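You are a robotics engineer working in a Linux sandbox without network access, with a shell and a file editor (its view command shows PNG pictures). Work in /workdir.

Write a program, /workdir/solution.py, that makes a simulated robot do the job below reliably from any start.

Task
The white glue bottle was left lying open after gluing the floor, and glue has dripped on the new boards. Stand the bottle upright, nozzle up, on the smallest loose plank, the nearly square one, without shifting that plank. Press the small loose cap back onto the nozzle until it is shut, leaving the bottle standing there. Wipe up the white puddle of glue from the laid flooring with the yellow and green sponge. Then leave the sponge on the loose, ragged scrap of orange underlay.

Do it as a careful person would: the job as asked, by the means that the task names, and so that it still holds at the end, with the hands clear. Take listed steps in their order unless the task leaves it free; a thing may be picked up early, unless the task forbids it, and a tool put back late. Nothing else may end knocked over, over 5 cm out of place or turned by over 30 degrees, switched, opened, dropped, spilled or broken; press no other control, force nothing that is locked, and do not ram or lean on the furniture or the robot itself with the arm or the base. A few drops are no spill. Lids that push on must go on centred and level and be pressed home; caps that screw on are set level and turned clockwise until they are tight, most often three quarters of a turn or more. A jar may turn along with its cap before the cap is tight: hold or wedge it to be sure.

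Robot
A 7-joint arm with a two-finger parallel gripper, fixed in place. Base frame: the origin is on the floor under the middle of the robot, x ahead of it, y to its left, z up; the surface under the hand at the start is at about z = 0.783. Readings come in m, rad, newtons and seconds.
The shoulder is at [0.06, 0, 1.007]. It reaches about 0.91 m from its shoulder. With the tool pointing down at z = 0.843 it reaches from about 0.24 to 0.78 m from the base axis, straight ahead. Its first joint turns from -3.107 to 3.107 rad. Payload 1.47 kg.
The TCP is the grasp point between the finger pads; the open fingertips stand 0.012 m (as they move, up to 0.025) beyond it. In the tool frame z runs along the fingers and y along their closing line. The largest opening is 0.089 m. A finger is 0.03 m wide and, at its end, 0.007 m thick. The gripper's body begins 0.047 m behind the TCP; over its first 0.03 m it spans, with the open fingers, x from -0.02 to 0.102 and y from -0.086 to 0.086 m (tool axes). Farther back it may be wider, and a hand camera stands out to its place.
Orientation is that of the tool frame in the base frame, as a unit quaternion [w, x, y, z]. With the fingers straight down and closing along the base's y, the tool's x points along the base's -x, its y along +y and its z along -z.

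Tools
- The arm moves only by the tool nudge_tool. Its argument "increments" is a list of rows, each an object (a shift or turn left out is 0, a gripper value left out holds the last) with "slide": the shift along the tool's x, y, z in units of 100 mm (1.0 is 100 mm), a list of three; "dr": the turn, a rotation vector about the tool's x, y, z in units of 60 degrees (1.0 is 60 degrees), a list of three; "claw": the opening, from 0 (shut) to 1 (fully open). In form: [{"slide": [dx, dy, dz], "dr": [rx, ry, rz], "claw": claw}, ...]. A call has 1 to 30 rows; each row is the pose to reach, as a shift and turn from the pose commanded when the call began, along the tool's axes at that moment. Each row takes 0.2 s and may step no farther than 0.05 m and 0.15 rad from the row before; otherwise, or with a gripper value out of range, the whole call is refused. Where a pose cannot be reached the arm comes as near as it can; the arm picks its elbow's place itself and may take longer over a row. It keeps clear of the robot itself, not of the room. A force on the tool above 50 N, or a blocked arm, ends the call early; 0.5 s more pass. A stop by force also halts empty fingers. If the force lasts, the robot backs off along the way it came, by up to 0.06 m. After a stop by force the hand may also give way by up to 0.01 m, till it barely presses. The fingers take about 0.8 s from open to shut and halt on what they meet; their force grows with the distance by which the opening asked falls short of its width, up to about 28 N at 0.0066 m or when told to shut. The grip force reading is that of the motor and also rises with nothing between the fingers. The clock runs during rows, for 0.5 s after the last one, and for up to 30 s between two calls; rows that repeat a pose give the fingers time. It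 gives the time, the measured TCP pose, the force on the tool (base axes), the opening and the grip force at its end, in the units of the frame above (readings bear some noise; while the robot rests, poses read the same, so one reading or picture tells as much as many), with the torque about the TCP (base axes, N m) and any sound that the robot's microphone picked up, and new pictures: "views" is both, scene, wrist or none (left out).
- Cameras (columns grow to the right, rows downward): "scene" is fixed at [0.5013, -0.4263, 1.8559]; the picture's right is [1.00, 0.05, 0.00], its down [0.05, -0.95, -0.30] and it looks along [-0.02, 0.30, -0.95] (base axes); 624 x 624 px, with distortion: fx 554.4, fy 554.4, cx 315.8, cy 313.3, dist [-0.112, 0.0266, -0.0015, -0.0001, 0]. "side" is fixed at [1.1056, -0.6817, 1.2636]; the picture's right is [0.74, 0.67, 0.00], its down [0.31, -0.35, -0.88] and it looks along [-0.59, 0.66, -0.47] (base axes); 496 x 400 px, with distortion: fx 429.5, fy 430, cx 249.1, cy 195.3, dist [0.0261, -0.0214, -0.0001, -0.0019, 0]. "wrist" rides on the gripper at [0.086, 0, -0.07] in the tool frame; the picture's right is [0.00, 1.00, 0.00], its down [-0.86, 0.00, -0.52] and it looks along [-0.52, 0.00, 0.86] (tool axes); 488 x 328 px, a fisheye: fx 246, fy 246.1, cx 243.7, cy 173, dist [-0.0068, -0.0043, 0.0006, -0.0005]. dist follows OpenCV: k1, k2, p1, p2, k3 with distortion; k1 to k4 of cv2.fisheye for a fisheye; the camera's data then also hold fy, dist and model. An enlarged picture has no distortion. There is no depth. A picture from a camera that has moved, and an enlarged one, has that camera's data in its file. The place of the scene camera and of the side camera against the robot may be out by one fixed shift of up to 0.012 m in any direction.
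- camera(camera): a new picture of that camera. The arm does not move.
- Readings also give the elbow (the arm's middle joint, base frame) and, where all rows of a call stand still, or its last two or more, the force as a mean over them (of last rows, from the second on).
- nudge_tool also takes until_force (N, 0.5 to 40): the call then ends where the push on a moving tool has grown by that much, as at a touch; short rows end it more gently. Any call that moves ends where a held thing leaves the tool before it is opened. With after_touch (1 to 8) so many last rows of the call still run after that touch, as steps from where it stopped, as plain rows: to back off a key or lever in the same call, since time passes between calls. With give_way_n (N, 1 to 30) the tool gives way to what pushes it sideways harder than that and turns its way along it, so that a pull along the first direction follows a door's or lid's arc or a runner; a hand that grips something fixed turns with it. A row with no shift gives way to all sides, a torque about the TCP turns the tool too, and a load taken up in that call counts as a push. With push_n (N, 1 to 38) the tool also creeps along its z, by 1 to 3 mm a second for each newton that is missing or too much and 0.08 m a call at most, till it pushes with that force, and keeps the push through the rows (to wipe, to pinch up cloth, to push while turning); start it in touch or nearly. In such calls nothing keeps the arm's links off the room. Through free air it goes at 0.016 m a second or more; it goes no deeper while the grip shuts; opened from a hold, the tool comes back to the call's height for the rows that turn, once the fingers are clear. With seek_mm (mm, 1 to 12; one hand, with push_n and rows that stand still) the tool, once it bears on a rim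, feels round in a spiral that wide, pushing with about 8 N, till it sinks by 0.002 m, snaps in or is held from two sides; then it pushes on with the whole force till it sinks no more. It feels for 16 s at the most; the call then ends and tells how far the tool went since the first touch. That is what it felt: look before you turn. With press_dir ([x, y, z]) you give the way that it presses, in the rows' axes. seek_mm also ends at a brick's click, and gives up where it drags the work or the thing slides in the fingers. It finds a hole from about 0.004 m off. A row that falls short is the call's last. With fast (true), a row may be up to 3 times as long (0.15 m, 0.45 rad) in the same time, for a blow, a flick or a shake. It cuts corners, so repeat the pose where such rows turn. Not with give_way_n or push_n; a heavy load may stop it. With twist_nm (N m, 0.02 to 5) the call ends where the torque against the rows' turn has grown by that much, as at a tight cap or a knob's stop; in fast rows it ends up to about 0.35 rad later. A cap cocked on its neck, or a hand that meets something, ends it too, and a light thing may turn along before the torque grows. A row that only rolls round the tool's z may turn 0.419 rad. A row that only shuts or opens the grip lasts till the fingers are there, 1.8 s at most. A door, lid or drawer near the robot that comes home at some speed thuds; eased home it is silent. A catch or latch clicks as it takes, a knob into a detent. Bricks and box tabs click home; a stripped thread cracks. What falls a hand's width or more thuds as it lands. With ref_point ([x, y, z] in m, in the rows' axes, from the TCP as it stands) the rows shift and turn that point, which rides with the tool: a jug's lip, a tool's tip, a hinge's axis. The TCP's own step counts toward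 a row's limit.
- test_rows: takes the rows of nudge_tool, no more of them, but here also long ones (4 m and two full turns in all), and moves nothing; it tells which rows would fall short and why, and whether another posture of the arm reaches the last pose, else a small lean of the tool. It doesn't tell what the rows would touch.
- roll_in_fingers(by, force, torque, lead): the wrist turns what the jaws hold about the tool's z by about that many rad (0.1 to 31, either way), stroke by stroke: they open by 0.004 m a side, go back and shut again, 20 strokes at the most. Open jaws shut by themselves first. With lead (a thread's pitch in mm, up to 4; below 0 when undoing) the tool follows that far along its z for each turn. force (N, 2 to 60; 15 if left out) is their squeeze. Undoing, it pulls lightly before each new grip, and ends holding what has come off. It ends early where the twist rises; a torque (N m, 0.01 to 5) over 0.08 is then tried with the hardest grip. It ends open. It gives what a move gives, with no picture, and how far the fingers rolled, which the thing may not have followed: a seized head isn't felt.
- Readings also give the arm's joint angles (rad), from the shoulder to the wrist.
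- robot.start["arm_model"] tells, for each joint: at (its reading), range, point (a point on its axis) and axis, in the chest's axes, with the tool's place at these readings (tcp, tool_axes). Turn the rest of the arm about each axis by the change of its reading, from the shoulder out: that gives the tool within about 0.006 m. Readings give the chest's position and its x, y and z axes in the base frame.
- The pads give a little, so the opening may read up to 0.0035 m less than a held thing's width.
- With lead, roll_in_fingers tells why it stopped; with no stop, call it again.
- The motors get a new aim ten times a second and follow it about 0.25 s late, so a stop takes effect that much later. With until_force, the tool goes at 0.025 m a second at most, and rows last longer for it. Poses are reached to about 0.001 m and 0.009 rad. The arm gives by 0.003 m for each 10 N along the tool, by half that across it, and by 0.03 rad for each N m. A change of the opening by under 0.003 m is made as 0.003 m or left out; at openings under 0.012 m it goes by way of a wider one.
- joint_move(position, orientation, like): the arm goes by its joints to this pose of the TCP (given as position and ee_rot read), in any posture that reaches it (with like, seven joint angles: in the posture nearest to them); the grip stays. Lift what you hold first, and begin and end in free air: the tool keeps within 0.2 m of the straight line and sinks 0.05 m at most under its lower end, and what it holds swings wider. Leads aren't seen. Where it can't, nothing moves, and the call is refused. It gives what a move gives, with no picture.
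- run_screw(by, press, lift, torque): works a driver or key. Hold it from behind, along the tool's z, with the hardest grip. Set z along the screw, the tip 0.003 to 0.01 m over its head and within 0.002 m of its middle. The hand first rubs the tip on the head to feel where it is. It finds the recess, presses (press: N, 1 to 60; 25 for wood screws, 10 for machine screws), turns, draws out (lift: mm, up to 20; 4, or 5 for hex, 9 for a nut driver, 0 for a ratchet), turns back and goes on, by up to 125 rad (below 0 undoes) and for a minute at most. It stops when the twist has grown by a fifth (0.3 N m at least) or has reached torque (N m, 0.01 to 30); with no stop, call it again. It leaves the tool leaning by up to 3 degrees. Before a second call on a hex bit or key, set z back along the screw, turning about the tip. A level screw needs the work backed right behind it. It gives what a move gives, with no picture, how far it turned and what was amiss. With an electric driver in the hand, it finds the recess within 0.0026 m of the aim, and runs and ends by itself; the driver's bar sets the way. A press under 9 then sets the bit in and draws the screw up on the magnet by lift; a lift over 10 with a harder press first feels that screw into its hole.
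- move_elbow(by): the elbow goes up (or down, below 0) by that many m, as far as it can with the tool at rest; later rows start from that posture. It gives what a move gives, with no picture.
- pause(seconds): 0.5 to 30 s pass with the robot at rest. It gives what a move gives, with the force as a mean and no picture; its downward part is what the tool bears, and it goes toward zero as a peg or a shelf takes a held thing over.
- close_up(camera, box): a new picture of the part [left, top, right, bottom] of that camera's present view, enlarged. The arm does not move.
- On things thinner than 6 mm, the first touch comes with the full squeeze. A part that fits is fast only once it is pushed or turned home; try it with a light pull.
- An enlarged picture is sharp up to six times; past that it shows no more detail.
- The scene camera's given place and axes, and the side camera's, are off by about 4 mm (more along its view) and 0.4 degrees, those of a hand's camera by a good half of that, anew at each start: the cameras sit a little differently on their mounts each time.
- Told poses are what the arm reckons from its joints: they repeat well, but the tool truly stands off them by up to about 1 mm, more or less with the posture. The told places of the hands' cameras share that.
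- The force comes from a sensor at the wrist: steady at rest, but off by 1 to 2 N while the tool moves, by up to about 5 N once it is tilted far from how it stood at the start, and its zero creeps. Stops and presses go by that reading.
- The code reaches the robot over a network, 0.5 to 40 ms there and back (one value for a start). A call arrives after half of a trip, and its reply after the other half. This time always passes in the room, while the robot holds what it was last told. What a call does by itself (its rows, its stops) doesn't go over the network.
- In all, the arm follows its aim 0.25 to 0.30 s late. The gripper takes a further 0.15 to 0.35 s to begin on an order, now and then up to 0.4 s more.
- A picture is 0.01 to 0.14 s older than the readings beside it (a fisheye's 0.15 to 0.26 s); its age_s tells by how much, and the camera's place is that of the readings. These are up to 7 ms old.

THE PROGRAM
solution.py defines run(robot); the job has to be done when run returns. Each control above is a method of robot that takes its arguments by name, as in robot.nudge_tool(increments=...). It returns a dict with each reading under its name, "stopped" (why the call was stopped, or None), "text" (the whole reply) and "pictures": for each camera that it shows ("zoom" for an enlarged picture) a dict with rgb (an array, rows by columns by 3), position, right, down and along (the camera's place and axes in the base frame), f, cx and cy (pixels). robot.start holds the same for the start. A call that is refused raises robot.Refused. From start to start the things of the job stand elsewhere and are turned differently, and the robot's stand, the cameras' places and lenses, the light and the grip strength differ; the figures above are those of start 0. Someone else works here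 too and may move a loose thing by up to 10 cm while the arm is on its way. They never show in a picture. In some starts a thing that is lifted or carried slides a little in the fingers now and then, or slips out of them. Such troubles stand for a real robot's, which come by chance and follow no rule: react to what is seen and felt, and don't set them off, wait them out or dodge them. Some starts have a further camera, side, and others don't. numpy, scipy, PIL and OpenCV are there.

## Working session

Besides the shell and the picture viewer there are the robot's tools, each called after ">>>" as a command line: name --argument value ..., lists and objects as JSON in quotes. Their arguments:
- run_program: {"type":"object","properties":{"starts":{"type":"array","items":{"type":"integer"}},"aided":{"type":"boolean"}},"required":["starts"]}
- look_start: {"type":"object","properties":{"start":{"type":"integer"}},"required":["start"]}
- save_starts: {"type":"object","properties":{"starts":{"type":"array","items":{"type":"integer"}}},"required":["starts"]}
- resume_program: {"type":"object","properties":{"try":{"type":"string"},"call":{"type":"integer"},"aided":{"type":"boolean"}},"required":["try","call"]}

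Start 0 reads:
clock: 0.0
position: [0.4403, 0.2497, 1.0699]
ee_rot: [0.0, 0.0, 1.0, 0.0]
wrist_force: [0.0, 0.0, 0.0]
moment: [0.0, 0.0, 0.0]
opening: 0.0888
grasp_force: 0.0
joint angles: [0.576, -0.082, 0.005, 1.836, 0.0, 1.388, -2.56]
elbow: [0.0841, 0.0161, 1.303]
chest position: [0.0002, 0.0, 1.007]
chest axes: [[1.0, -0.0002, 0.0], [0.0002, 1.0, 0.0], [0.0, 0.0, 1.0]]
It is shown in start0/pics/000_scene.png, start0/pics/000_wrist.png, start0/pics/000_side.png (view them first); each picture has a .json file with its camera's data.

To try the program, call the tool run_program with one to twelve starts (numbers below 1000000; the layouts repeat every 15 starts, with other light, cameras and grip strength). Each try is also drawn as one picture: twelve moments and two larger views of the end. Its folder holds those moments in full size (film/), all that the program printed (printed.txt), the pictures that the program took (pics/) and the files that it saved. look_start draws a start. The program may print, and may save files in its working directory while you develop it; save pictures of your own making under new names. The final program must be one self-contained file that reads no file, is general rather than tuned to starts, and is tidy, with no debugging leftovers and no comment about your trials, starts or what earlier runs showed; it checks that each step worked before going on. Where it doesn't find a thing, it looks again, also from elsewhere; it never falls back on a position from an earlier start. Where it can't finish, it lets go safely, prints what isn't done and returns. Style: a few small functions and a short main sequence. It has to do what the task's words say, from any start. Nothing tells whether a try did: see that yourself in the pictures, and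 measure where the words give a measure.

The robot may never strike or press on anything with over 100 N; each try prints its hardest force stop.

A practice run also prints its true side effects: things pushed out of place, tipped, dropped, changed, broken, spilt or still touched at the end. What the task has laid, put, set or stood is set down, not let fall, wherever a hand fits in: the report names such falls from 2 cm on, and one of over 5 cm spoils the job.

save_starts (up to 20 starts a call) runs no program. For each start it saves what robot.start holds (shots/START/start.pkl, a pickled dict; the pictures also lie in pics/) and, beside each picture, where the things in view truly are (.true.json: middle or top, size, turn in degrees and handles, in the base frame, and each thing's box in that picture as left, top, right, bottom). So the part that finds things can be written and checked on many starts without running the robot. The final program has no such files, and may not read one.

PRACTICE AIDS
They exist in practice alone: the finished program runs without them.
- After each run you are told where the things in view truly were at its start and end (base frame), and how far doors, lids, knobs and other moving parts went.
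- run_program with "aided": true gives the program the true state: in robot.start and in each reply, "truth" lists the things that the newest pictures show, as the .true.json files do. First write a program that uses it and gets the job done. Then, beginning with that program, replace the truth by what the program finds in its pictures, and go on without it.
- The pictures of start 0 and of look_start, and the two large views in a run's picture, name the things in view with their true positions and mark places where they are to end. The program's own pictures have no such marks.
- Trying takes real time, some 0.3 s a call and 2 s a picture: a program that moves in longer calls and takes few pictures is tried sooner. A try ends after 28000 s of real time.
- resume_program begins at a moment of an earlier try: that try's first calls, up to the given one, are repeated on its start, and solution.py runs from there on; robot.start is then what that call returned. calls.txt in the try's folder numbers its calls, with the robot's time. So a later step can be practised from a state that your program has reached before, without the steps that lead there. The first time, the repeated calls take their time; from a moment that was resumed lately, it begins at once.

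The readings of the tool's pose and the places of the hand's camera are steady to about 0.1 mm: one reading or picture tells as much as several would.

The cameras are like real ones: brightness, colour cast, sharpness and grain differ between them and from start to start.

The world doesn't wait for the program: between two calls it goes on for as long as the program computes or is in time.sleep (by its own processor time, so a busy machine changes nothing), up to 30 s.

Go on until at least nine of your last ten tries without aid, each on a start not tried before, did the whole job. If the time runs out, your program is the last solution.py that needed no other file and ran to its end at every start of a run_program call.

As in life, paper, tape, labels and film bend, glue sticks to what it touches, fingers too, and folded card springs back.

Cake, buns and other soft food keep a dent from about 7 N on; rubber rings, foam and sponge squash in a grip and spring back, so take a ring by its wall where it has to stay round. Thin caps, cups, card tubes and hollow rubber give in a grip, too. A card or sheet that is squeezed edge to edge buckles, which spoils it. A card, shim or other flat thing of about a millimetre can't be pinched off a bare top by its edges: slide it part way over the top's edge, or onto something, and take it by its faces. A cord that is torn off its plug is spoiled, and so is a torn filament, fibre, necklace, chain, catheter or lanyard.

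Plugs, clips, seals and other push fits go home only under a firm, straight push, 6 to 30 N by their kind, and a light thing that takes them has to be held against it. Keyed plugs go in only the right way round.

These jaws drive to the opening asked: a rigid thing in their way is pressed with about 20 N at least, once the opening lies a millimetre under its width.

```bash
cd /workdir; ls -laR . | head -50; cat start0/pics/*.json; nproc; free -g; python3 -c "import cv2, scipy, numpy; print(cv2.__version__, scipy.__version__, numpy.__version__)"; pip list 2>/dev/null
```

```text
.:
total 16
drwxr-xr-x  4 agent agent 4096 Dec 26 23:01 .
drwxr-xr-x 22 root  root  4096 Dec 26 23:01 ..
drwxr-xr-x  2 agent agent 4096 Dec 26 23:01 pics
drwxr-xr-x  3 agent agent 4096 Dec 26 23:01 start0

./pics:
total 8
drwxr-xr-x 2 agent agent 4096 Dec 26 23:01 .
drwxr-xr-x 4 agent agent 4096 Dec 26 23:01 ..

./start0:
total 12
drwxr-xr-x 3 agent agent 4096 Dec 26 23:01 .
drwxr-xr-x 4 agent agent 4096 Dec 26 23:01 ..
drwxr-xr-x 2 agent agent 4096 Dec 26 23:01 pics

./start0/pics:
total 1016
drwxr-xr-x 2 agent agent   4096 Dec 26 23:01 .
drwxr-xr-x 3 agent agent   4096 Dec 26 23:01 ..
-rw-r--r-- 1 agent agent    277 Jan  1  1970 000_scene.json
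-rw-r--r-- 1 agent agent 461987 Jan  1  1970 000_scene.png
-rw-r--r-- 1 agent agent    278 Jan  1  1970 000_side.json
-rw-r--r-- 1 agent agent 312383 Jan  1  1970 000_side.png
-rw-r--r-- 1 agent agent    275 Jan  1  1970 000_wrist.json
-rw-r--r-- 1 agent agent 239296 Jan  1  1970 000_wrist.png
{"position": [0.5013, -0.4263, 1.8559], "right": [0.9986, 0.0532, 0.0], "down": [0.0508, -0.9533, -0.2976], "along": [-0.0158, 0.2972, -0.9547], "f": 554.4, "cx": 315.8, "cy": 313.3, "fy": 554.4, "dist": [-0.112, 0.0266, -0.0015, -0.0001, 0], "model": "radial", "age_s": 0.027}{"position": [1.1056, -0.6817, 1.2636], "right": [0.7413, 0.6712, 0.0], "down": [0.3131, -0.3458, -0.8845], "along": [-0.5937, 0.6557, -0.4665], "f": 429.5, "cx": 249.1, "cy": 195.3, "fy": 430.0, "dist": [0.0261, -0.0214, -0.0001, -0.0019, 0], "model": "radial", "age_s": 0.039}{"position": [0.3548, 0.2499, 1.1415], "right": [0.0017, 1.0, -0.0013], "down": [0.8558, -0.0009, 0.5174], "along": [0.5174, -0.0019, -0.8558], "f": 246.0, "cx": 243.7, "cy": 173.0, "fy": 246.1, "dist": [-0.0068, -0.0043, 0.0006, -0.0005], "model": "fisheye", "age_s": 0.245}2
               total        used        free      shared  buff/cache   available
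Mem:               3           0           3           0           0           3
Swap:              0           0           0
4.12.0 1.16.1 2.3.5
```

View /workdir/start0/pics/000_scene.png

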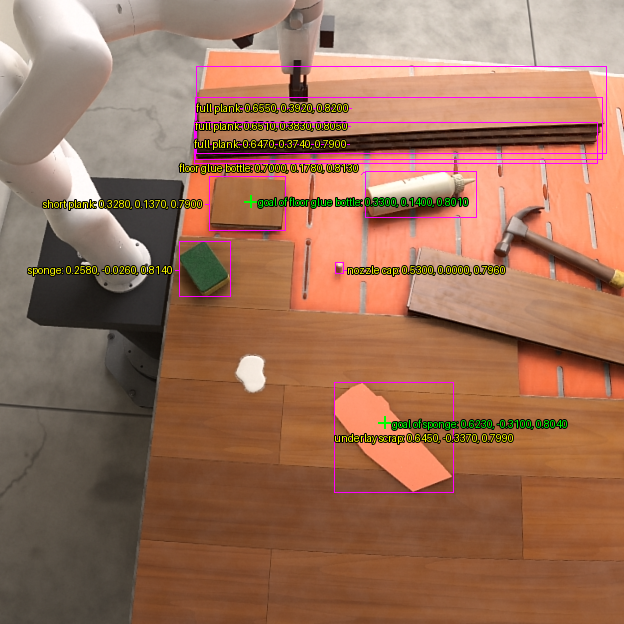

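View /workdir/start0/pics/000_wrist.png

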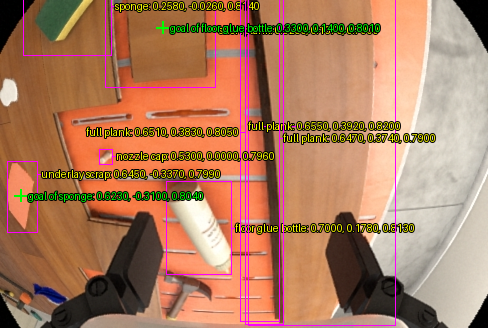

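View /workdir/start0/pics/000_side.png

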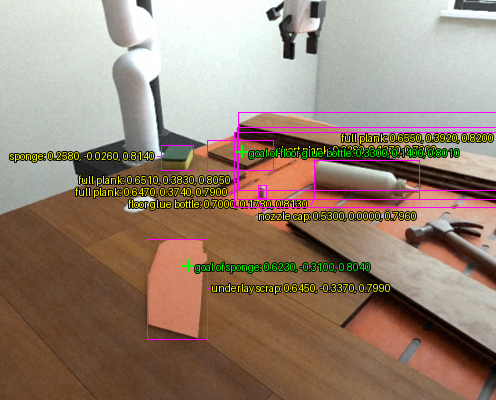

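>>> save_starts --starts '[0,1,2,3,4,5,6,7,8,9,10,11,12,13,14]'

```text
shots/0: start.pkl, pics/000_scene.true.json, pics/000_wrist.true.json, pics/000_side.true.json
shots/1: start.pkl, pics/000_scene.true.json, pics/000_wrist.true.json, pics/000_side.true.json
shots/2: start.pkl, pics/000_scene.true.json, pics/000_wrist.true.json, pics/000_side.true.json
shots/3: start.pkl, pics/000_scene.true.json, pics/000_wrist.true.json, pics/000_side.true.json
shots/4: start.pkl, pics/000_scene.true.json, pics/000_wrist.true.json, pics/000_side.true.json
shots/5: start.pkl, pics/000_scene.true.json, pics/000_wrist.true.json, pics/000_side.true.json
shots/6: start.pkl, pics/000_scene.true.json, pics/000_wrist.true.json, pics/000_side.true.json
shots/7: start.pkl, pics/000_scene.true.json, pics/000_wrist.true.json, pics/000_side.true.json
shots/8: start.pkl, pics/000_scene.true.json, pics/000_wrist.true.json, pics/000_side.true.json
shots/9: start.pkl, pics/000_scene.true.json, pics/000_wrist.true.json, pics/000_side.true.json
shots/10: start.pkl, pics/000_scene.true.json, pics/000_wrist.true.json, pics/000_side.true.json
shots/11: start.pkl, pics/000_scene.true.json, pics/000_wrist.true.json, pics/000_side.true.json
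shots/12: start.pkl, pics/000_scene.true.json, pics/000_wrist.true.json, pics/000_side.true.json
shots/13: start.pkl, pics/000_scene.true.json, pics/000_wrist.true.json, pics/000_side.true.json
shots/14: start.pkl, pics/000_scene.true.json, pics/000_wrist.true.json, pics/000_side.true.json
```

```bash
cd /workdir; ls -R shots/0; cat shots/0/pics/000_scene.true.json; echo; python3 -c "
import pickle
d=pickle.load(open('shots/0/start.pkl','rb'))
for k,v in d.items():
    if k=='pictures':
        for c,p in v.items():
            print(c,{a:(b if a!='rgb' else b.shape) for a,b in p.items()})
    else: print(k,':',v)
"
python3 -c "
import pickle,cv2,numpy as np
for g in range(4):
    ims=[]
    for s in range(g*4,g*4+4):
        if s<15:
            d=pickle.load(open(f'shots/{s}/start.pkl','rb'))
            im=d['pictures']['scene']['rgb'][:,:,::-1].copy()
            cv2.putText(im,str(s),(10,30),0,1,(0,255,0),2)
            print(s,im.shape,d['position'],d['pictures']['scene']['position'],list(d['pictures']))
        else: im=np.zeros_like(ims[0])
        ims.append(im)
    cv2.imwrite(f'/tmp/m{g}.png',np.vstack([np.hstack(ims[:2]),np.hstack(ims[2:])]))
"
```

```text
shots/0:
pics
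start.pkl

shots/0/pics:
000_scene.json
000_scene.png
000_scene.true.json
000_side.json
000_side.png
000_side.true.json
000_wrist.json
000_wrist.png
000_wrist.true.json
{"time_s": 0.0, "things": [{"name": "floor glue bottle", "centre": [0.7, 0.178, 0.813], "size": [0.061, 0.061, 0.238], "yaw": -73.0, "tilt": 90, "foot_top_z": [0.778, 0.848], "box": [365, 171, 476, 217]}, {"name": "short plank", "centre": [0.328, 0.137, 0.79], "size": [0.155, 0.117, 0.015], "yaw": 0.0, "tilt": 0, "foot_top_z": [0.783, 0.798], "box": [209, 176, 285, 230]}, {"name": "sponge", "centre": [0.258, -0.026, 0.814], "corners": [[0.309, -0.043, 0.801], [0.254, 0.028, 0.801], [0.207, -0.01, 0.815], [0.262, -0.08, 0.827]], "top_z": 0.83, "box": [179, 241, 230, 296]}, {"name": "underlay scrap", "centre": [0.645, -0.337, 0.799], "size": [0.229, 0.195, 0.003], "yaw": -2.0, "tilt": 0, "foot_top_z": [0.798, 0.801], "box": [334, 382, 453, 492]}, {"name": "full plank", "centre": [0.655, 0.392, 0.82], "size": [0.155, 0.92, 0.015], "yaw": -82.0, "tilt": 0, "foot_top_z": [0.813, 0.828], "box": [196, 66, 606, 153]}, {"name": "full plank", "centre": [0.651, 0.383, 0.805], "size": [0.155, 0.92, 0.015], "yaw": -83.0, "tilt": 0, "foot_top_z": [0.798, 0.813], "box": [195, 97, 602, 159]}, {"name": "full plank", "centre": [0.647, 0.374, 0.79], "size": [0.155, 0.92, 0.015], "yaw": -84.0, "tilt": 0, "foot_top_z": [0.783, 0.798], "box": [194, 122, 597, 163]}, {"name": "nozzle cap", "centre": [0.53, 0.0, 0.796], "size": [0.017, 0.017, 0.027], "yaw": -90.0, "tilt": 0, "foot_top_z": [0.783, 0.81], "box": [335, 262, 343, 273]}]}
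stopped : None
text : clock: 0.0
position: [0.4403, 0.2497, 1.0699]
ee_rot: [0.0, 0.0, 1.0, 0.0]
wrist_force: [0.0, 0.0, 0.0]
moment: [0.0, 0.0, 0.0]
opening: 0.0888
grasp_force: 0.0
joint angles: [0.576, -0.082, 0.005, 1.836, 0.0, 1.388, -2.56]
elbow: [0.0841, 0.0161, 1.303]
chest position: [0.0002, 0.0, 1.007]
chest axes: [[1.0, -0.0002, 0.0], [0.0002, 1.0, 0.0], [0.0, 0.0, 1.0]]
clock : 0.0
position : [0.4403, 0.2497, 1.0699]
ee_rot : [0.0, 0.0, 1.0, 0.0]
wrist_force : [0.0, 0.0, 0.0]
moment : [0.0, 0.0, 0.0]
opening : 0.0888
grasp_force : 0.0
joint angles : [0.576, -0.082, 0.005, 1.836, 0.0, 1.388, -2.56]
elbow : [0.0841, 0.0161, 1.303]
chest position : [0.0002, 0.0, 1.007]
chest axes : [[1.0, -0.0002, 0.0], [0.0002, 1.0, 0.0], [0.0, 0.0, 1.0]]
scene {'position': array([ 0.5013, -0.4263,  1.8559]), 'right': array([0.9986, 0.0532, 0.    ]), 'down': array([ 0.0508, -0.9533, -0.2976]), 'along': array([-0.0158,  0.2972, -0.9547]), 'f': 554.4, 'cx': 315.8, 'cy': 313.3, 'fy': 554.4, 'dist': array([-1.12e-01,  2.66e-02, -1.50e-03, -1.00e-04,  0.00e+00]), 'model': 'radial', 'age_s': 0.027, 'rgb': (624, 624, 3)}
wrist {'position': array([0.3548, 0.2499, 1.1415]), 'right': array([ 0.0017,  1.    , -0.0013]), 'down': array([ 0.8558, -0.0009,  0.5174]), 'along': array([ 0.5174, -0.0019, -0.8558]), 'f': 246.0, 'cx': 243.7, 'cy': 173.0, 'fy': 246.1, 'dist': array([-0.0068, -0.0043,  0.0006, -0.0005]), 'model': 'fisheye', 'age_s': 0.245, 'rgb': (328, 488, 3)}
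side {'position': array([ 1.1056, -0.6817,  1.2636]), 'right': array([0.7413, 0.6712, 0.    ]), 'down': array([ 0.3131, -0.3458, -0.8845]), 'along': array([-0.5937,  0.6557, -0.4665]), 'f': 429.5, 'cx': 249.1, 'cy': 195.3, 'fy': 430.0, 'dist': array([ 0.0261, -0.0214, -0.0001, -0.0019,  0.    ]), 'model': 'radial', 'age_s': 0.039, 'rgb': (400, 496, 3)}
arm_model : {'at': [0.57544, -0.08168, 0.00541, 1.83644, 0.00035, 1.38736, -2.5604], 'range': [[-3.05433, 3.05433], [-2.02458, 2.05949], [-3.05433, 3.05433], [-0.05236, 3.15905], [-3.05433, 3.05433], [-1.65806, 3.10669], [-3.05433, 3.05433]], 'point': [[0.06, 0.0, 0.0], [0.06, 0.0, 0.0], [0.04, -0.013, 0.292], [0.0837, 0.0157, 0.2963], [0.377, 0.2083, 0.3098], [0.377, 0.2083, 0.3098], [0.4405, 0.2499, 0.2128]], 'axis': [[0.0, 0.0, 1.0], [-0.5442, 0.839, 0.0], [-0.0684, -0.0444, 0.9967], [-0.5488, 0.836, -0.0004], [0.8219, 0.5394, -0.183], [-0.5487, 0.836, -0.0001], [-0.0005, -0.0005, -1.0]], 'slides': [False, False, False, False, False, False, False], 'tcp': [0.4405, 0.2499, 0.063], 'tool_axes': [[-1.0, 0.0004, 0.0005], [0.0004, 1.0, -0.0005], [-0.0005, -0.0005, -1.0]]}
0 (624, 624, 3) [0.4403, 0.2497, 1.0699] [ 0.5013 -0.4263  1.8559] ['scene', 'wrist', 'side']
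1 (624, 624, 3) [0.3692, 0.1301, 1.0932] [ 0.5581 -0.5471  1.848 ] ['scene', 'wrist', 'side']
2 (624, 624, 3) [0.4074, -0.2276, 1.0404] [ 0.7416 -0.0758  2.2955] ['scene', 'wrist', 'side']
3 (624, 624, 3) [0.3682, 0.1329, 1.0918] [ 0.5141 -0.1203  1.909 ] ['scene', 'wrist', 'side']
4 (624, 624, 3) [0.4379, -0.1498, 1.0336] [ 0.7989 -0.1035  1.9088] ['scene', 'wrist', 'side']
5 (624, 624, 3) [0.3847, 0.3699, 1.0603] [ 0.7241 -0.1326  1.9507] ['scene', 'wrist', 'side']
6 (624, 624, 3) [0.24, 0.307, 1.1114] [ 0.7852 -0.0654  1.9678] ['scene', 'wrist', 'side']
7 (624, 624, 3) [0.3814, 0.0892, 1.1169] [ 0.6263 -0.1826  1.8957] ['scene', 'wrist', 'side']
8 (624, 624, 3) [0.4348, -0.2366, 1.0444] [ 0.7143 -0.3917  1.9092] ['scene', 'wrist', 'side']
9 (624, 624, 3) [0.4224, 0.1771, 1.0807] [0.537  0.2108 1.9795] ['scene', 'wrist', 'side']
10 (624, 624, 3) [0.3233, -0.3438, 1.0604] [0.3716 0.16   1.862 ] ['scene', 'wrist', 'side']
11 (624, 624, 3) [0.3374, -0.3946, 1.091] [ 0.7425 -0.1891  1.8962] ['scene', 'wrist', 'side']
12 (624, 624, 3) [0.3903, -0.0391, 1.1211] [ 0.6709 -0.1405  1.8463] ['scene', 'wrist', 'side']
13 (624, 624, 3) [0.4037, 0.2394, 1.1296] [ 0.7611 -0.3432  1.8622] ['scene', 'wrist', 'side']
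14 (624, 624, 3) [0.448, 0.0786, 1.0938] [ 0.7436 -0.4968  1.8099] ['scene', 'wrist', 'side']
```

View /tmp/m0.png

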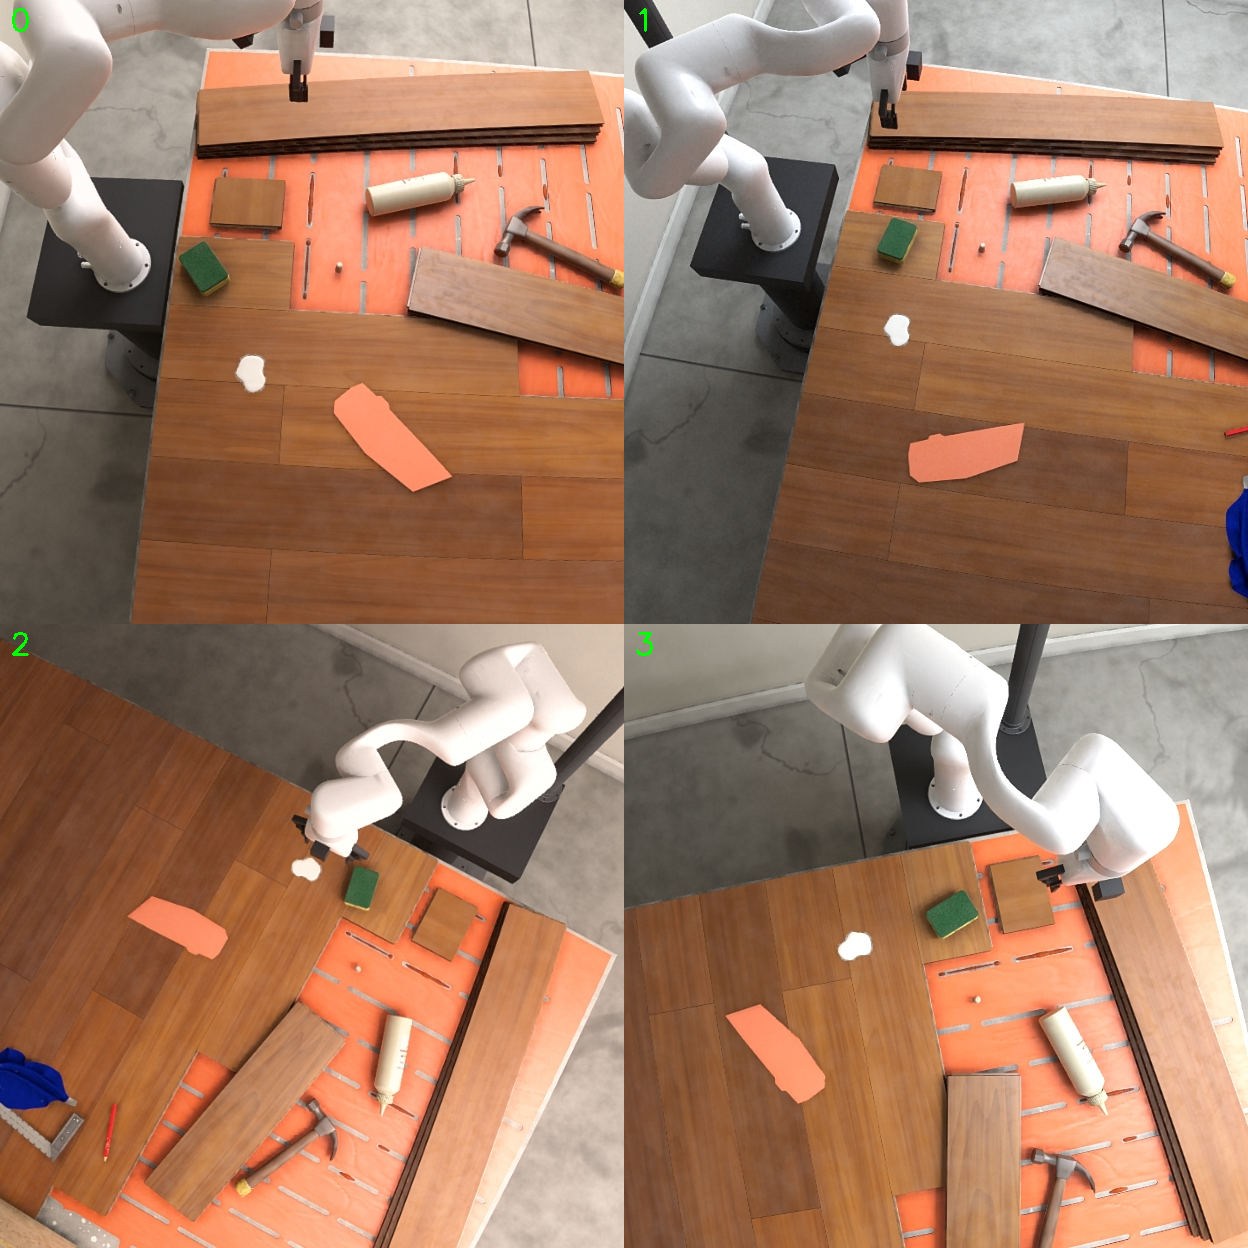

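View /tmp/m1.png

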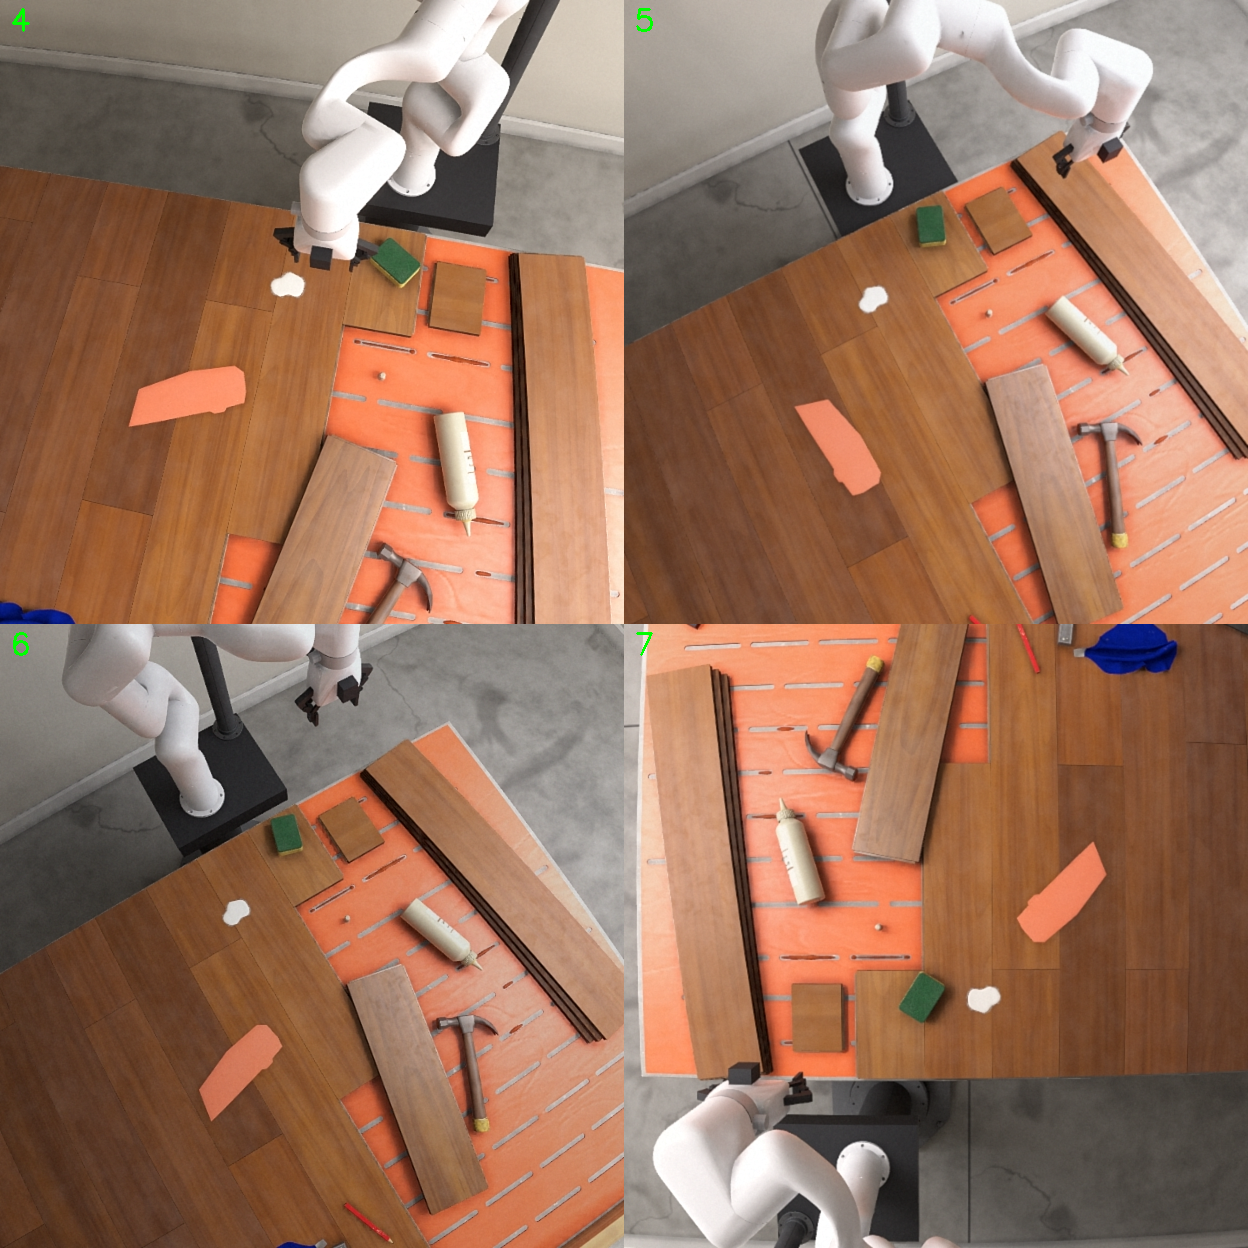

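View /tmp/m2.png

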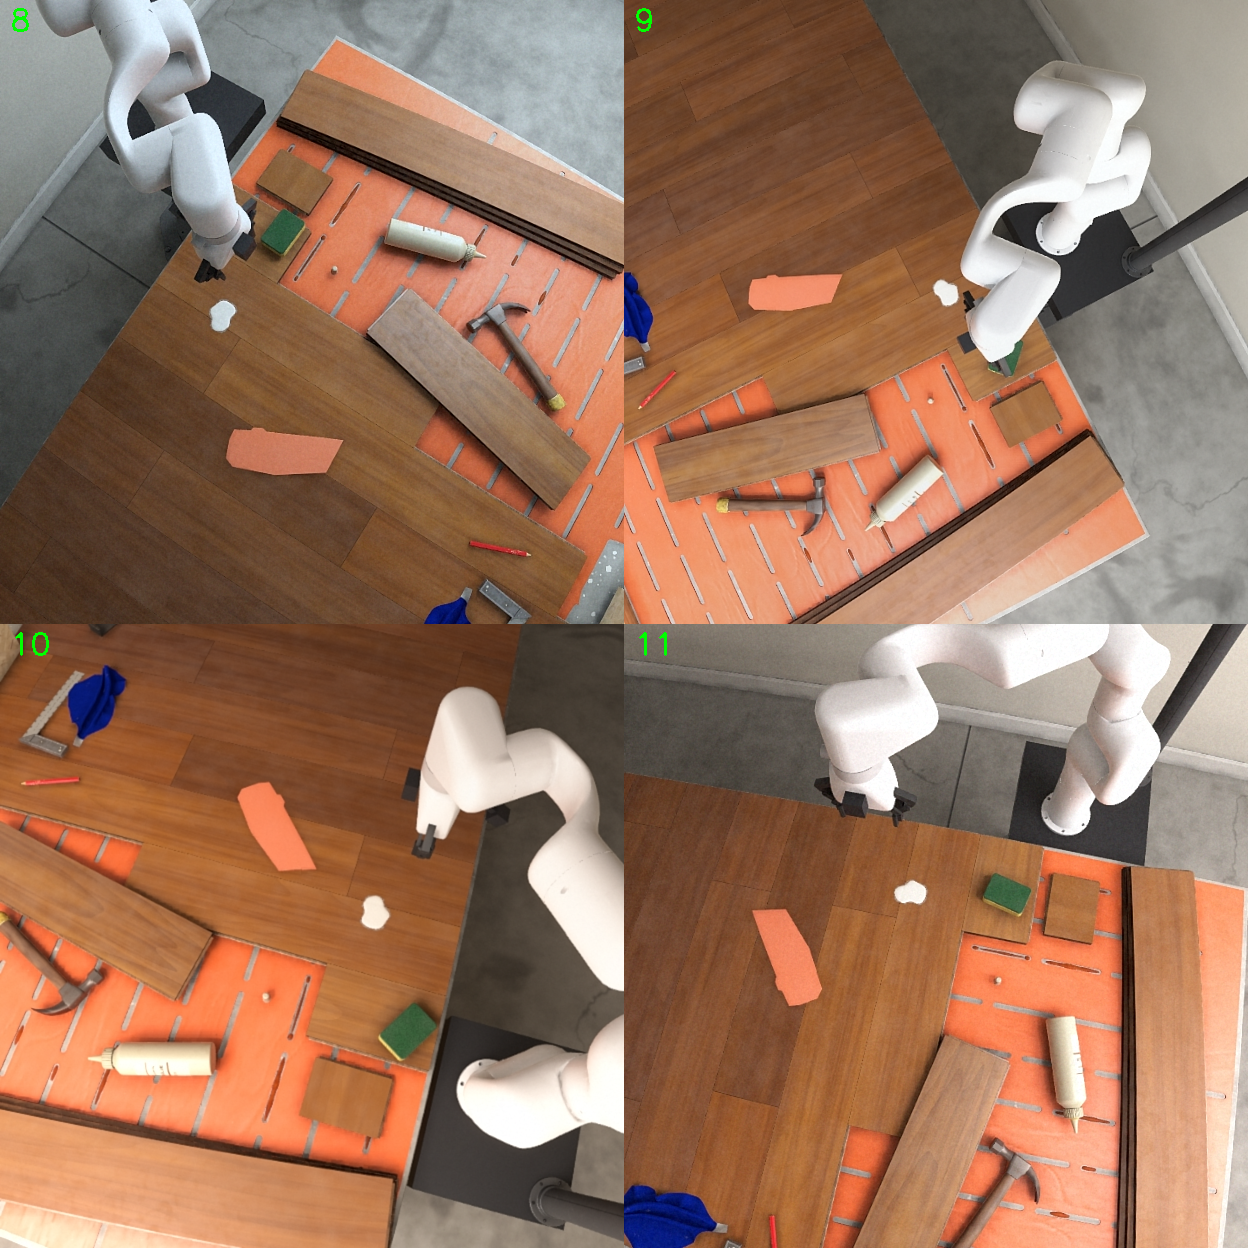

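View /tmp/m3.png

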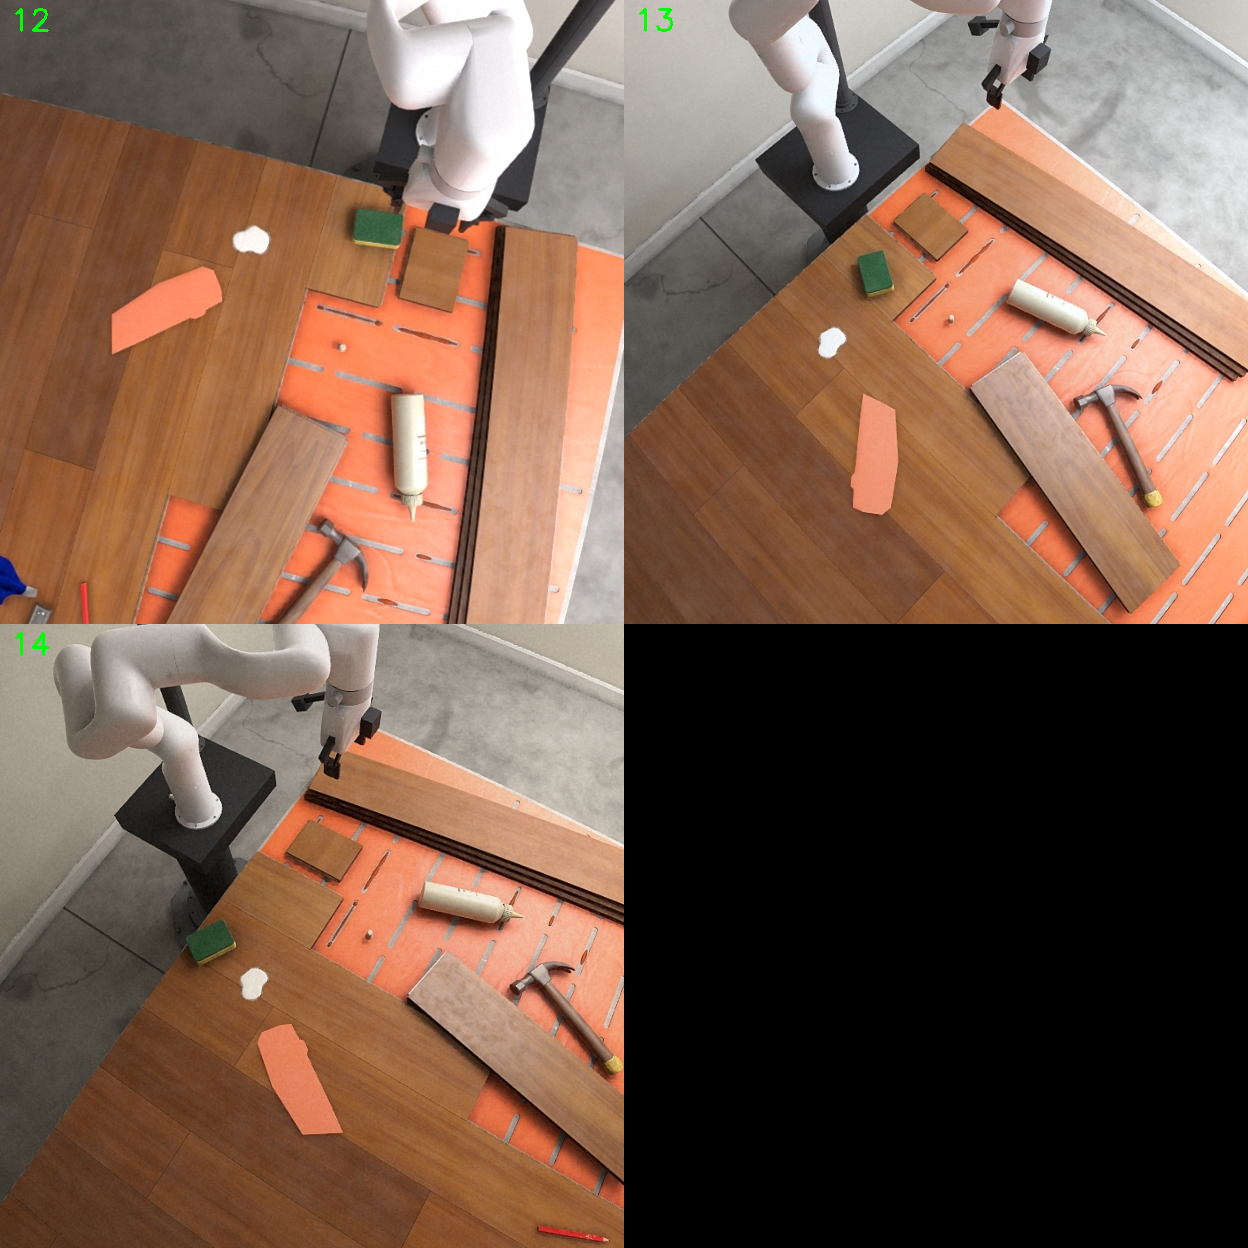

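```bash
cd /workdir; python3 -c "
import json,glob
for s in range(15):
    T={}
    for c in ['scene','wrist','side']:
        for t in json.load(open(f'shots/{s}/pics/000_{c}.true.json'))['things']:
            T.setdefault(t['name'],t)
    print('---',s,list(T))
    for n in T:
        t=dict(T[n]); t.pop('box'); t.pop('name')
        if n!='full plank': print('  ',n,*[ (k[0],v) for k,v in t.items() if k!='corners'])
" | tr -d "'(),"
```

```text
--- 0 [floor glue bottle short plank sponge underlay scrap full plank nozzle cap]
   floor glue bottle c [0.7 0.178 0.813] s [0.061 0.061 0.238] y -73.0 t 90 f [0.778 0.848]
   short plank c [0.328 0.137 0.79] s [0.155 0.117 0.015] y 0.0 t 0 f [0.783 0.798]
   sponge c [0.258 -0.026 0.814] t 0.83
   underlay scrap c [0.645 -0.337 0.799] s [0.229 0.195 0.003] y -2.0 t 0 f [0.798 0.801]
   nozzle cap c [0.53 0.0 0.796] s [0.017 0.017 0.027] y -90.0 t 0 f [0.783 0.81]
--- 1 [floor glue bottle short plank sponge underlay scrap nozzle cap]
   floor glue bottle c [0.75 0.178 0.813] s [0.061 0.061 0.238] y -73.0 t 90 f [0.778 0.848]
   short plank c [0.378 0.137 0.79] s [0.155 0.117 0.015] y 0.0 t 0 f [0.783 0.798]
   sponge c [0.383 -0.022 0.814] t 0.83
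   underlay scrap c [0.605 -0.461 0.799] s [0.229 0.195 0.003] y 61.0 t 0 f [0.798 0.801]
   nozzle cap c [0.58 0.0 0.796] s [0.017 0.017 0.027] y -90.0 t 0 f [0.783 0.81]
--- 2 [floor glue bottle short plank sponge underlay scrap nozzle cap]
   floor glue bottle c [0.75 0.128 0.813] s [0.061 0.061 0.238] y -73.0 t 90 f [0.778 0.848]
   short plank c [0.378 0.087 0.79] s [0.155 0.117 0.015] y 0.0 t 0 f [0.783 0.798]
   sponge c [0.403 -0.135 0.814] t 0.83
   underlay scrap c [0.706 -0.488 0.799] s [0.229 0.195 0.003] y -46.0 t 0 f [0.798 0.801]
   nozzle cap c [0.58 -0.05 0.796] s [0.017 0.017 0.027] y -90.0 t 0 f [0.783 0.81]
--- 3 [floor glue bottle short plank sponge underlay scrap nozzle cap full plank]
   floor glue bottle c [0.7 0.128 0.813] s [0.061 0.061 0.238] y -73.0 t 90 f [0.778 0.848]
   short plank c [0.328 0.087 0.79] s [0.155 0.117 0.015] y 0.0 t 0 f [0.783 0.798]
   sponge c [0.347 -0.067 0.814] t 0.83
   underlay scrap c [0.559 -0.489 0.799] s [0.229 0.195 0.003] y -107.0 t 0 f [0.798 0.801]
   nozzle cap c [0.53 -0.05 0.796] s [0.017 0.017 0.027] y -90.0 t 0 f [0.783 0.81]
--- 4 [floor glue bottle short plank sponge underlay scrap nozzle cap]
   floor glue bottle c [0.75 0.178 0.813] s [0.061 0.061 0.238] y -73.0 t 90 f [0.778 0.848]
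   short plank c [0.378 0.137 0.79] s [0.155 0.117 0.015] y 0.0 t 0 f [0.783 0.798]
   sponge c [0.332 -0.01 0.814] t 0.83
   underlay scrap c [0.704 -0.385 0.799] s [0.229 0.195 0.003] y -25.0 t 0 f [0.798 0.801]
   nozzle cap c [0.58 0.0 0.796] s [0.017 0.017 0.027] y -90.0 t 0 f [0.783 0.81]
--- 5 [floor glue bottle short plank sponge underlay scrap full plank nozzle cap]
   floor glue bottle c [0.7 0.278 0.813] s [0.061 0.061 0.238] y -73.0 t 90 f [0.778 0.848]
   short plank c [0.328 0.237 0.79] s [0.155 0.117 0.015] y 0.0 t 0 f [0.783 0.798]
   sponge c [0.274 0.077 0.814] t 0.83
   underlay scrap c [0.641 -0.357 0.799] s [0.229 0.195 0.003] y -130.0 t 0 f [0.798 0.801]
   nozzle cap c [0.53 0.1 0.796] s [0.017 0.017 0.027] y -90.0 t 0 f [0.783 0.81]
--- 6 [floor glue bottle short plank sponge underlay scrap]
   floor glue bottle c [0.75 0.328 0.813] s [0.061 0.061 0.238] y -73.0 t 90 f [0.778 0.848]
   short plank c [0.378 0.287 0.79] s [0.155 0.117 0.015] y 0.0 t 0 f [0.783 0.798]
   sponge c [0.314 0.132 0.814] t 0.83
   underlay scrap c [0.768 -0.265 0.799] s [0.229 0.195 0.003] y -32.0 t 0 f [0.798 0.801]
--- 7 [floor glue bottle short plank sponge underlay scrap nozzle cap]
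   floor glue bottle c [0.8 0.128 0.813] s [0.061 0.061 0.238] y -73.0 t 90 f [0.778 0.848]
   short plank c [0.428 0.087 0.79] s [0.155 0.117 0.015] y 0.0 t 0 f [0.783 0.798]
   sponge c [0.478 -0.145 0.814] t 0.83
   underlay scrap c [0.707 -0.456 0.799] s [0.229 0.195 0.003] y -3.0 t 0 f [0.798 0.801]
   nozzle cap c [0.63 -0.05 0.796] s [0.017 0.017 0.027] y -90.0 t 0 f [0.783 0.81]
--- 8 [floor glue bottle short plank sponge underlay scrap nozzle cap]
   floor glue bottle c [0.75 0.078 0.813] s [0.061 0.061 0.238] y -73.0 t 90 f [0.778 0.848]
   short plank c [0.378 0.037 0.79] s [0.155 0.117 0.015] y 0.0 t 0 f [0.783 0.798]
   sponge c [0.434 -0.093 0.814] t 0.83
   underlay scrap c [0.701 -0.502 0.799] s [0.229 0.195 0.003] y 69.0 t 0 f [0.798 0.801]
   nozzle cap c [0.58 -0.1 0.796] s [0.017 0.017 0.027] y -90.0 t 0 f [0.783 0.81]
--- 9 [floor glue bottle short plank sponge underlay scrap nozzle cap]
   floor glue bottle c [0.75 0.428 0.813] s [0.061 0.061 0.238] y -73.0 t 90 f [0.778 0.848]
   short plank c [0.378 0.387 0.79] s [0.155 0.117 0.015] y 0.0 t 0 f [0.783 0.798]
   sponge c [0.361 0.233 0.814] t 0.83
   underlay scrap c [0.772 -0.169 0.799] s [0.229 0.195 0.003] y -161.0 t 0 f [0.798 0.801]
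   nozzle cap c [0.58 0.25 0.796] s [0.017 0.017 0.027] y -90.0 t 0 f [0.783 0.81]
--- 10 [floor glue bottle short plank sponge underlay scrap nozzle cap]
   floor glue bottle c [0.7 0.128 0.813] s [0.061 0.061 0.238] y -73.0 t 90 f [0.778 0.848]
   short plank c [0.328 0.087 0.79] s [0.155 0.117 0.015] y 0.0 t 0 f [0.783 0.798]
   sponge c [0.251 -0.057 0.814] t 0.83
   underlay scrap c [0.621 -0.417 0.799] s [0.229 0.195 0.003] y 175.0 t 0 f [0.798 0.801]
   nozzle cap c [0.53 -0.05 0.796] s [0.017 0.017 0.027] y -90.0 t 0 f [0.783 0.81]
--- 11 [floor glue bottle short plank sponge underlay scrap]
   floor glue bottle c [0.7 0.078 0.813] s [0.061 0.061 0.238] y -73.0 t 90 f [0.778 0.848]
   short plank c [0.328 0.037 0.79] s [0.155 0.117 0.015] y 0.0 t 0 f [0.783 0.798]
   sponge c [0.337 -0.115 0.814] t 0.83
   underlay scrap c [0.57 -0.579 0.799] s [0.229 0.195 0.003] y -101.0 t 0 f [0.798 0.801]
--- 12 [floor glue bottle short plank sponge underlay scrap nozzle cap]
   floor glue bottle c [0.75 0.078 0.813] s [0.061 0.061 0.238] y -73.0 t 90 f [0.778 0.848]
   short plank c [0.378 0.037 0.79] s [0.155 0.117 0.015] y 0.0 t 0 f [0.783 0.798]
   sponge c [0.335 -0.092 0.814] t 0.83
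   underlay scrap c [0.607 -0.456 0.799] s [0.229 0.195 0.003] y -6.0 t 0 f [0.798 0.801]
   nozzle cap c [0.58 -0.1 0.796] s [0.017 0.017 0.027] y -90.0 t 0 f [0.783 0.81]
--- 13 [floor glue bottle short plank sponge underlay scrap full plank]
   floor glue bottle c [0.75 0.078 0.813] s [0.061 0.061 0.238] y -73.0 t 90 f [0.778 0.848]
   short plank c [0.378 0.037 0.79] s [0.155 0.117 0.015] y 0.0 t 0 f [0.783 0.798]
   sponge c [0.38 -0.146 0.814] t 0.83
   underlay scrap c [0.663 -0.438 0.799] s [0.229 0.195 0.003] y 173.0 t 0 f [0.798 0.801]
--- 14 [floor glue bottle short plank sponge underlay scrap nozzle cap]
   floor glue bottle c [0.8 0.078 0.813] s [0.061 0.061 0.238] y -73.0 t 90 f [0.778 0.848]
   short plank c [0.428 0.037 0.79] s [0.155 0.117 0.015] y 0.0 t 0 f [0.783 0.798]
   sponge c [0.342 -0.304 0.814] t 0.83
   underlay scrap c [0.667 -0.448 0.799] s [0.229 0.195 0.003] y 9.0 t 0 f [0.798 0.801]
   nozzle cap c [0.63 -0.1 0.796] s [0.017 0.017 0.027] y -90.0 t 0 f [0.783 0.81]
```

```bash
mkdir -p /workdir/dev; cd /workdir; cat > dev/base.py <<'EOF'
import numpy as np, cv2
from scipy.spatial.transform import Rotation as Rot

def pose(r):
    w,x,y,z=r['ee_rot']
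    return np.array(r['position'],float), Rot.from_quat([x,y,z,w]).as_matrix()
def down(yaw):
    c,s=np.cos(yaw),np.sin(yaw)
    return np.array([[c,s,0],[s,-c,0],[0,0,-1.]])
def project(cam,P):
    d=np.asarray(P,float)-cam['position']
    x,y,z=d@cam['right'],d@cam['down'],d@cam['along']
    k=cam.get('dist'); fy=cam.get('fy',cam['f'])
    if cam.get('model')=='fisheye':
        r=np.hypot(x,y)+1e-12; t=np.arctan2(r,z)
        td=t*(1+k[0]*t**2+k[1]*t**4+k[2]*t**6+k[3]*t**8)
        a,b=x/r*td,y/r*td
    else:
        a,b=x/z,y/z
        if k is not None:
            r2=a*a+b*b; g=1+k[0]*r2+k[1]*r2**2+k[4]*r2**3
            a,b=a*g+2*k[2]*a*b+k[3]*(r2+2*a*a), b*g+k[2]*(r2+2*b*b)+2*k[3]*a*b
    return np.stack([cam['cx']+cam['f']*a,cam['cy']+fy*b],-1)
class Arm:
    def __init__(s,robot):
        s.robot=robot; s.last=robot.start
    def go(s,p,R=None,claw=None,step=0.04,turn=0.13,**kw):
        for _ in range(5):
            p0,R0=pose(s.last)
            R1=R0 if R is None else R
            d=R0.T@(np.asarray(p)-p0); rv=Rot.from_matrix(R0.T@R1).as_rotvec()
            n=int(max(1,np.ceil(np.linalg.norm(d)/step),np.ceil(np.linalg.norm(rv)/turn)))
            rows=[dict(slide=list(d*10*i/n),dr=list(rv*i/n/np.radians(60))) for i in range(1,min(n,30)+1)]
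            if claw is not None:
                for r in rows: r['claw']=claw
            s.last=s.robot.nudge_tool(increments=rows,**kw)
            if n<=30 or s.last['stopped']: break
        return s.last
EOF
cat dev/base.py > solution.py; cat >> solution.py <<'EOF'
def run(robot):
    a=Arm(robot)
    T={t['name']:t for t in robot.start['truth']} if isinstance(robot.start['truth'],list) else None
    print(robot.start['truth'])
    for cam in ['scene','side']:
        c=robot.start['pictures'][cam]
        for n,h in [('floor glue bottle',65),('nozzle cap',30),('sponge',45)]:
            u,v=project(c,T[n]['centre'])
            r=robot.close_up(camera=cam,box=[int(u-h),int(v-h),int(u+h),int(v+h)])
            print(r['text']); print({k:(v if k!='rgb' else v.shape) for k,v in r['pictures']['zoom'].items()})
    cap=np.array(T['nozzle cap']['centre'])
    r=a.go(cap+[0,0,0.12],down(np.pi),views='wrist'); print(r['text']); print(r.keys())
    r=a.go(cap+[0,0,0.05],down(np.pi),views='both'); print(r['text'])
    r=robot.close_up(camera='wrist',box=[170,110,320,260]); print(r['text']); print({k:(v if k!='rgb' else v.shape) for k,v in r['pictures']['zoom'].items()})
    r=robot.test_rows(increments=[dict(slide=[-3.5,0,0])]); print(r)
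    r=a.go([0.72,0.18,0.95],down(np.pi),views='both'); print(r['text'])
    r=robot.camera(camera='side')
    r=a.go([0.45,-0.15,0.95],down(np.pi),views='both',claw=0); print(r['text'])
    r=robot.camera(camera='side')
    u,v=project(r['pictures']['side'],[0.45,-0.15,1.05]);h=90
    r=robot.close_up(camera='side',box=[int(u-h),max(0,int(v-h)),int(u+h),int(v+h)])
    r=robot.camera(camera='wrist')
EOF
```

```text
(no output)
```

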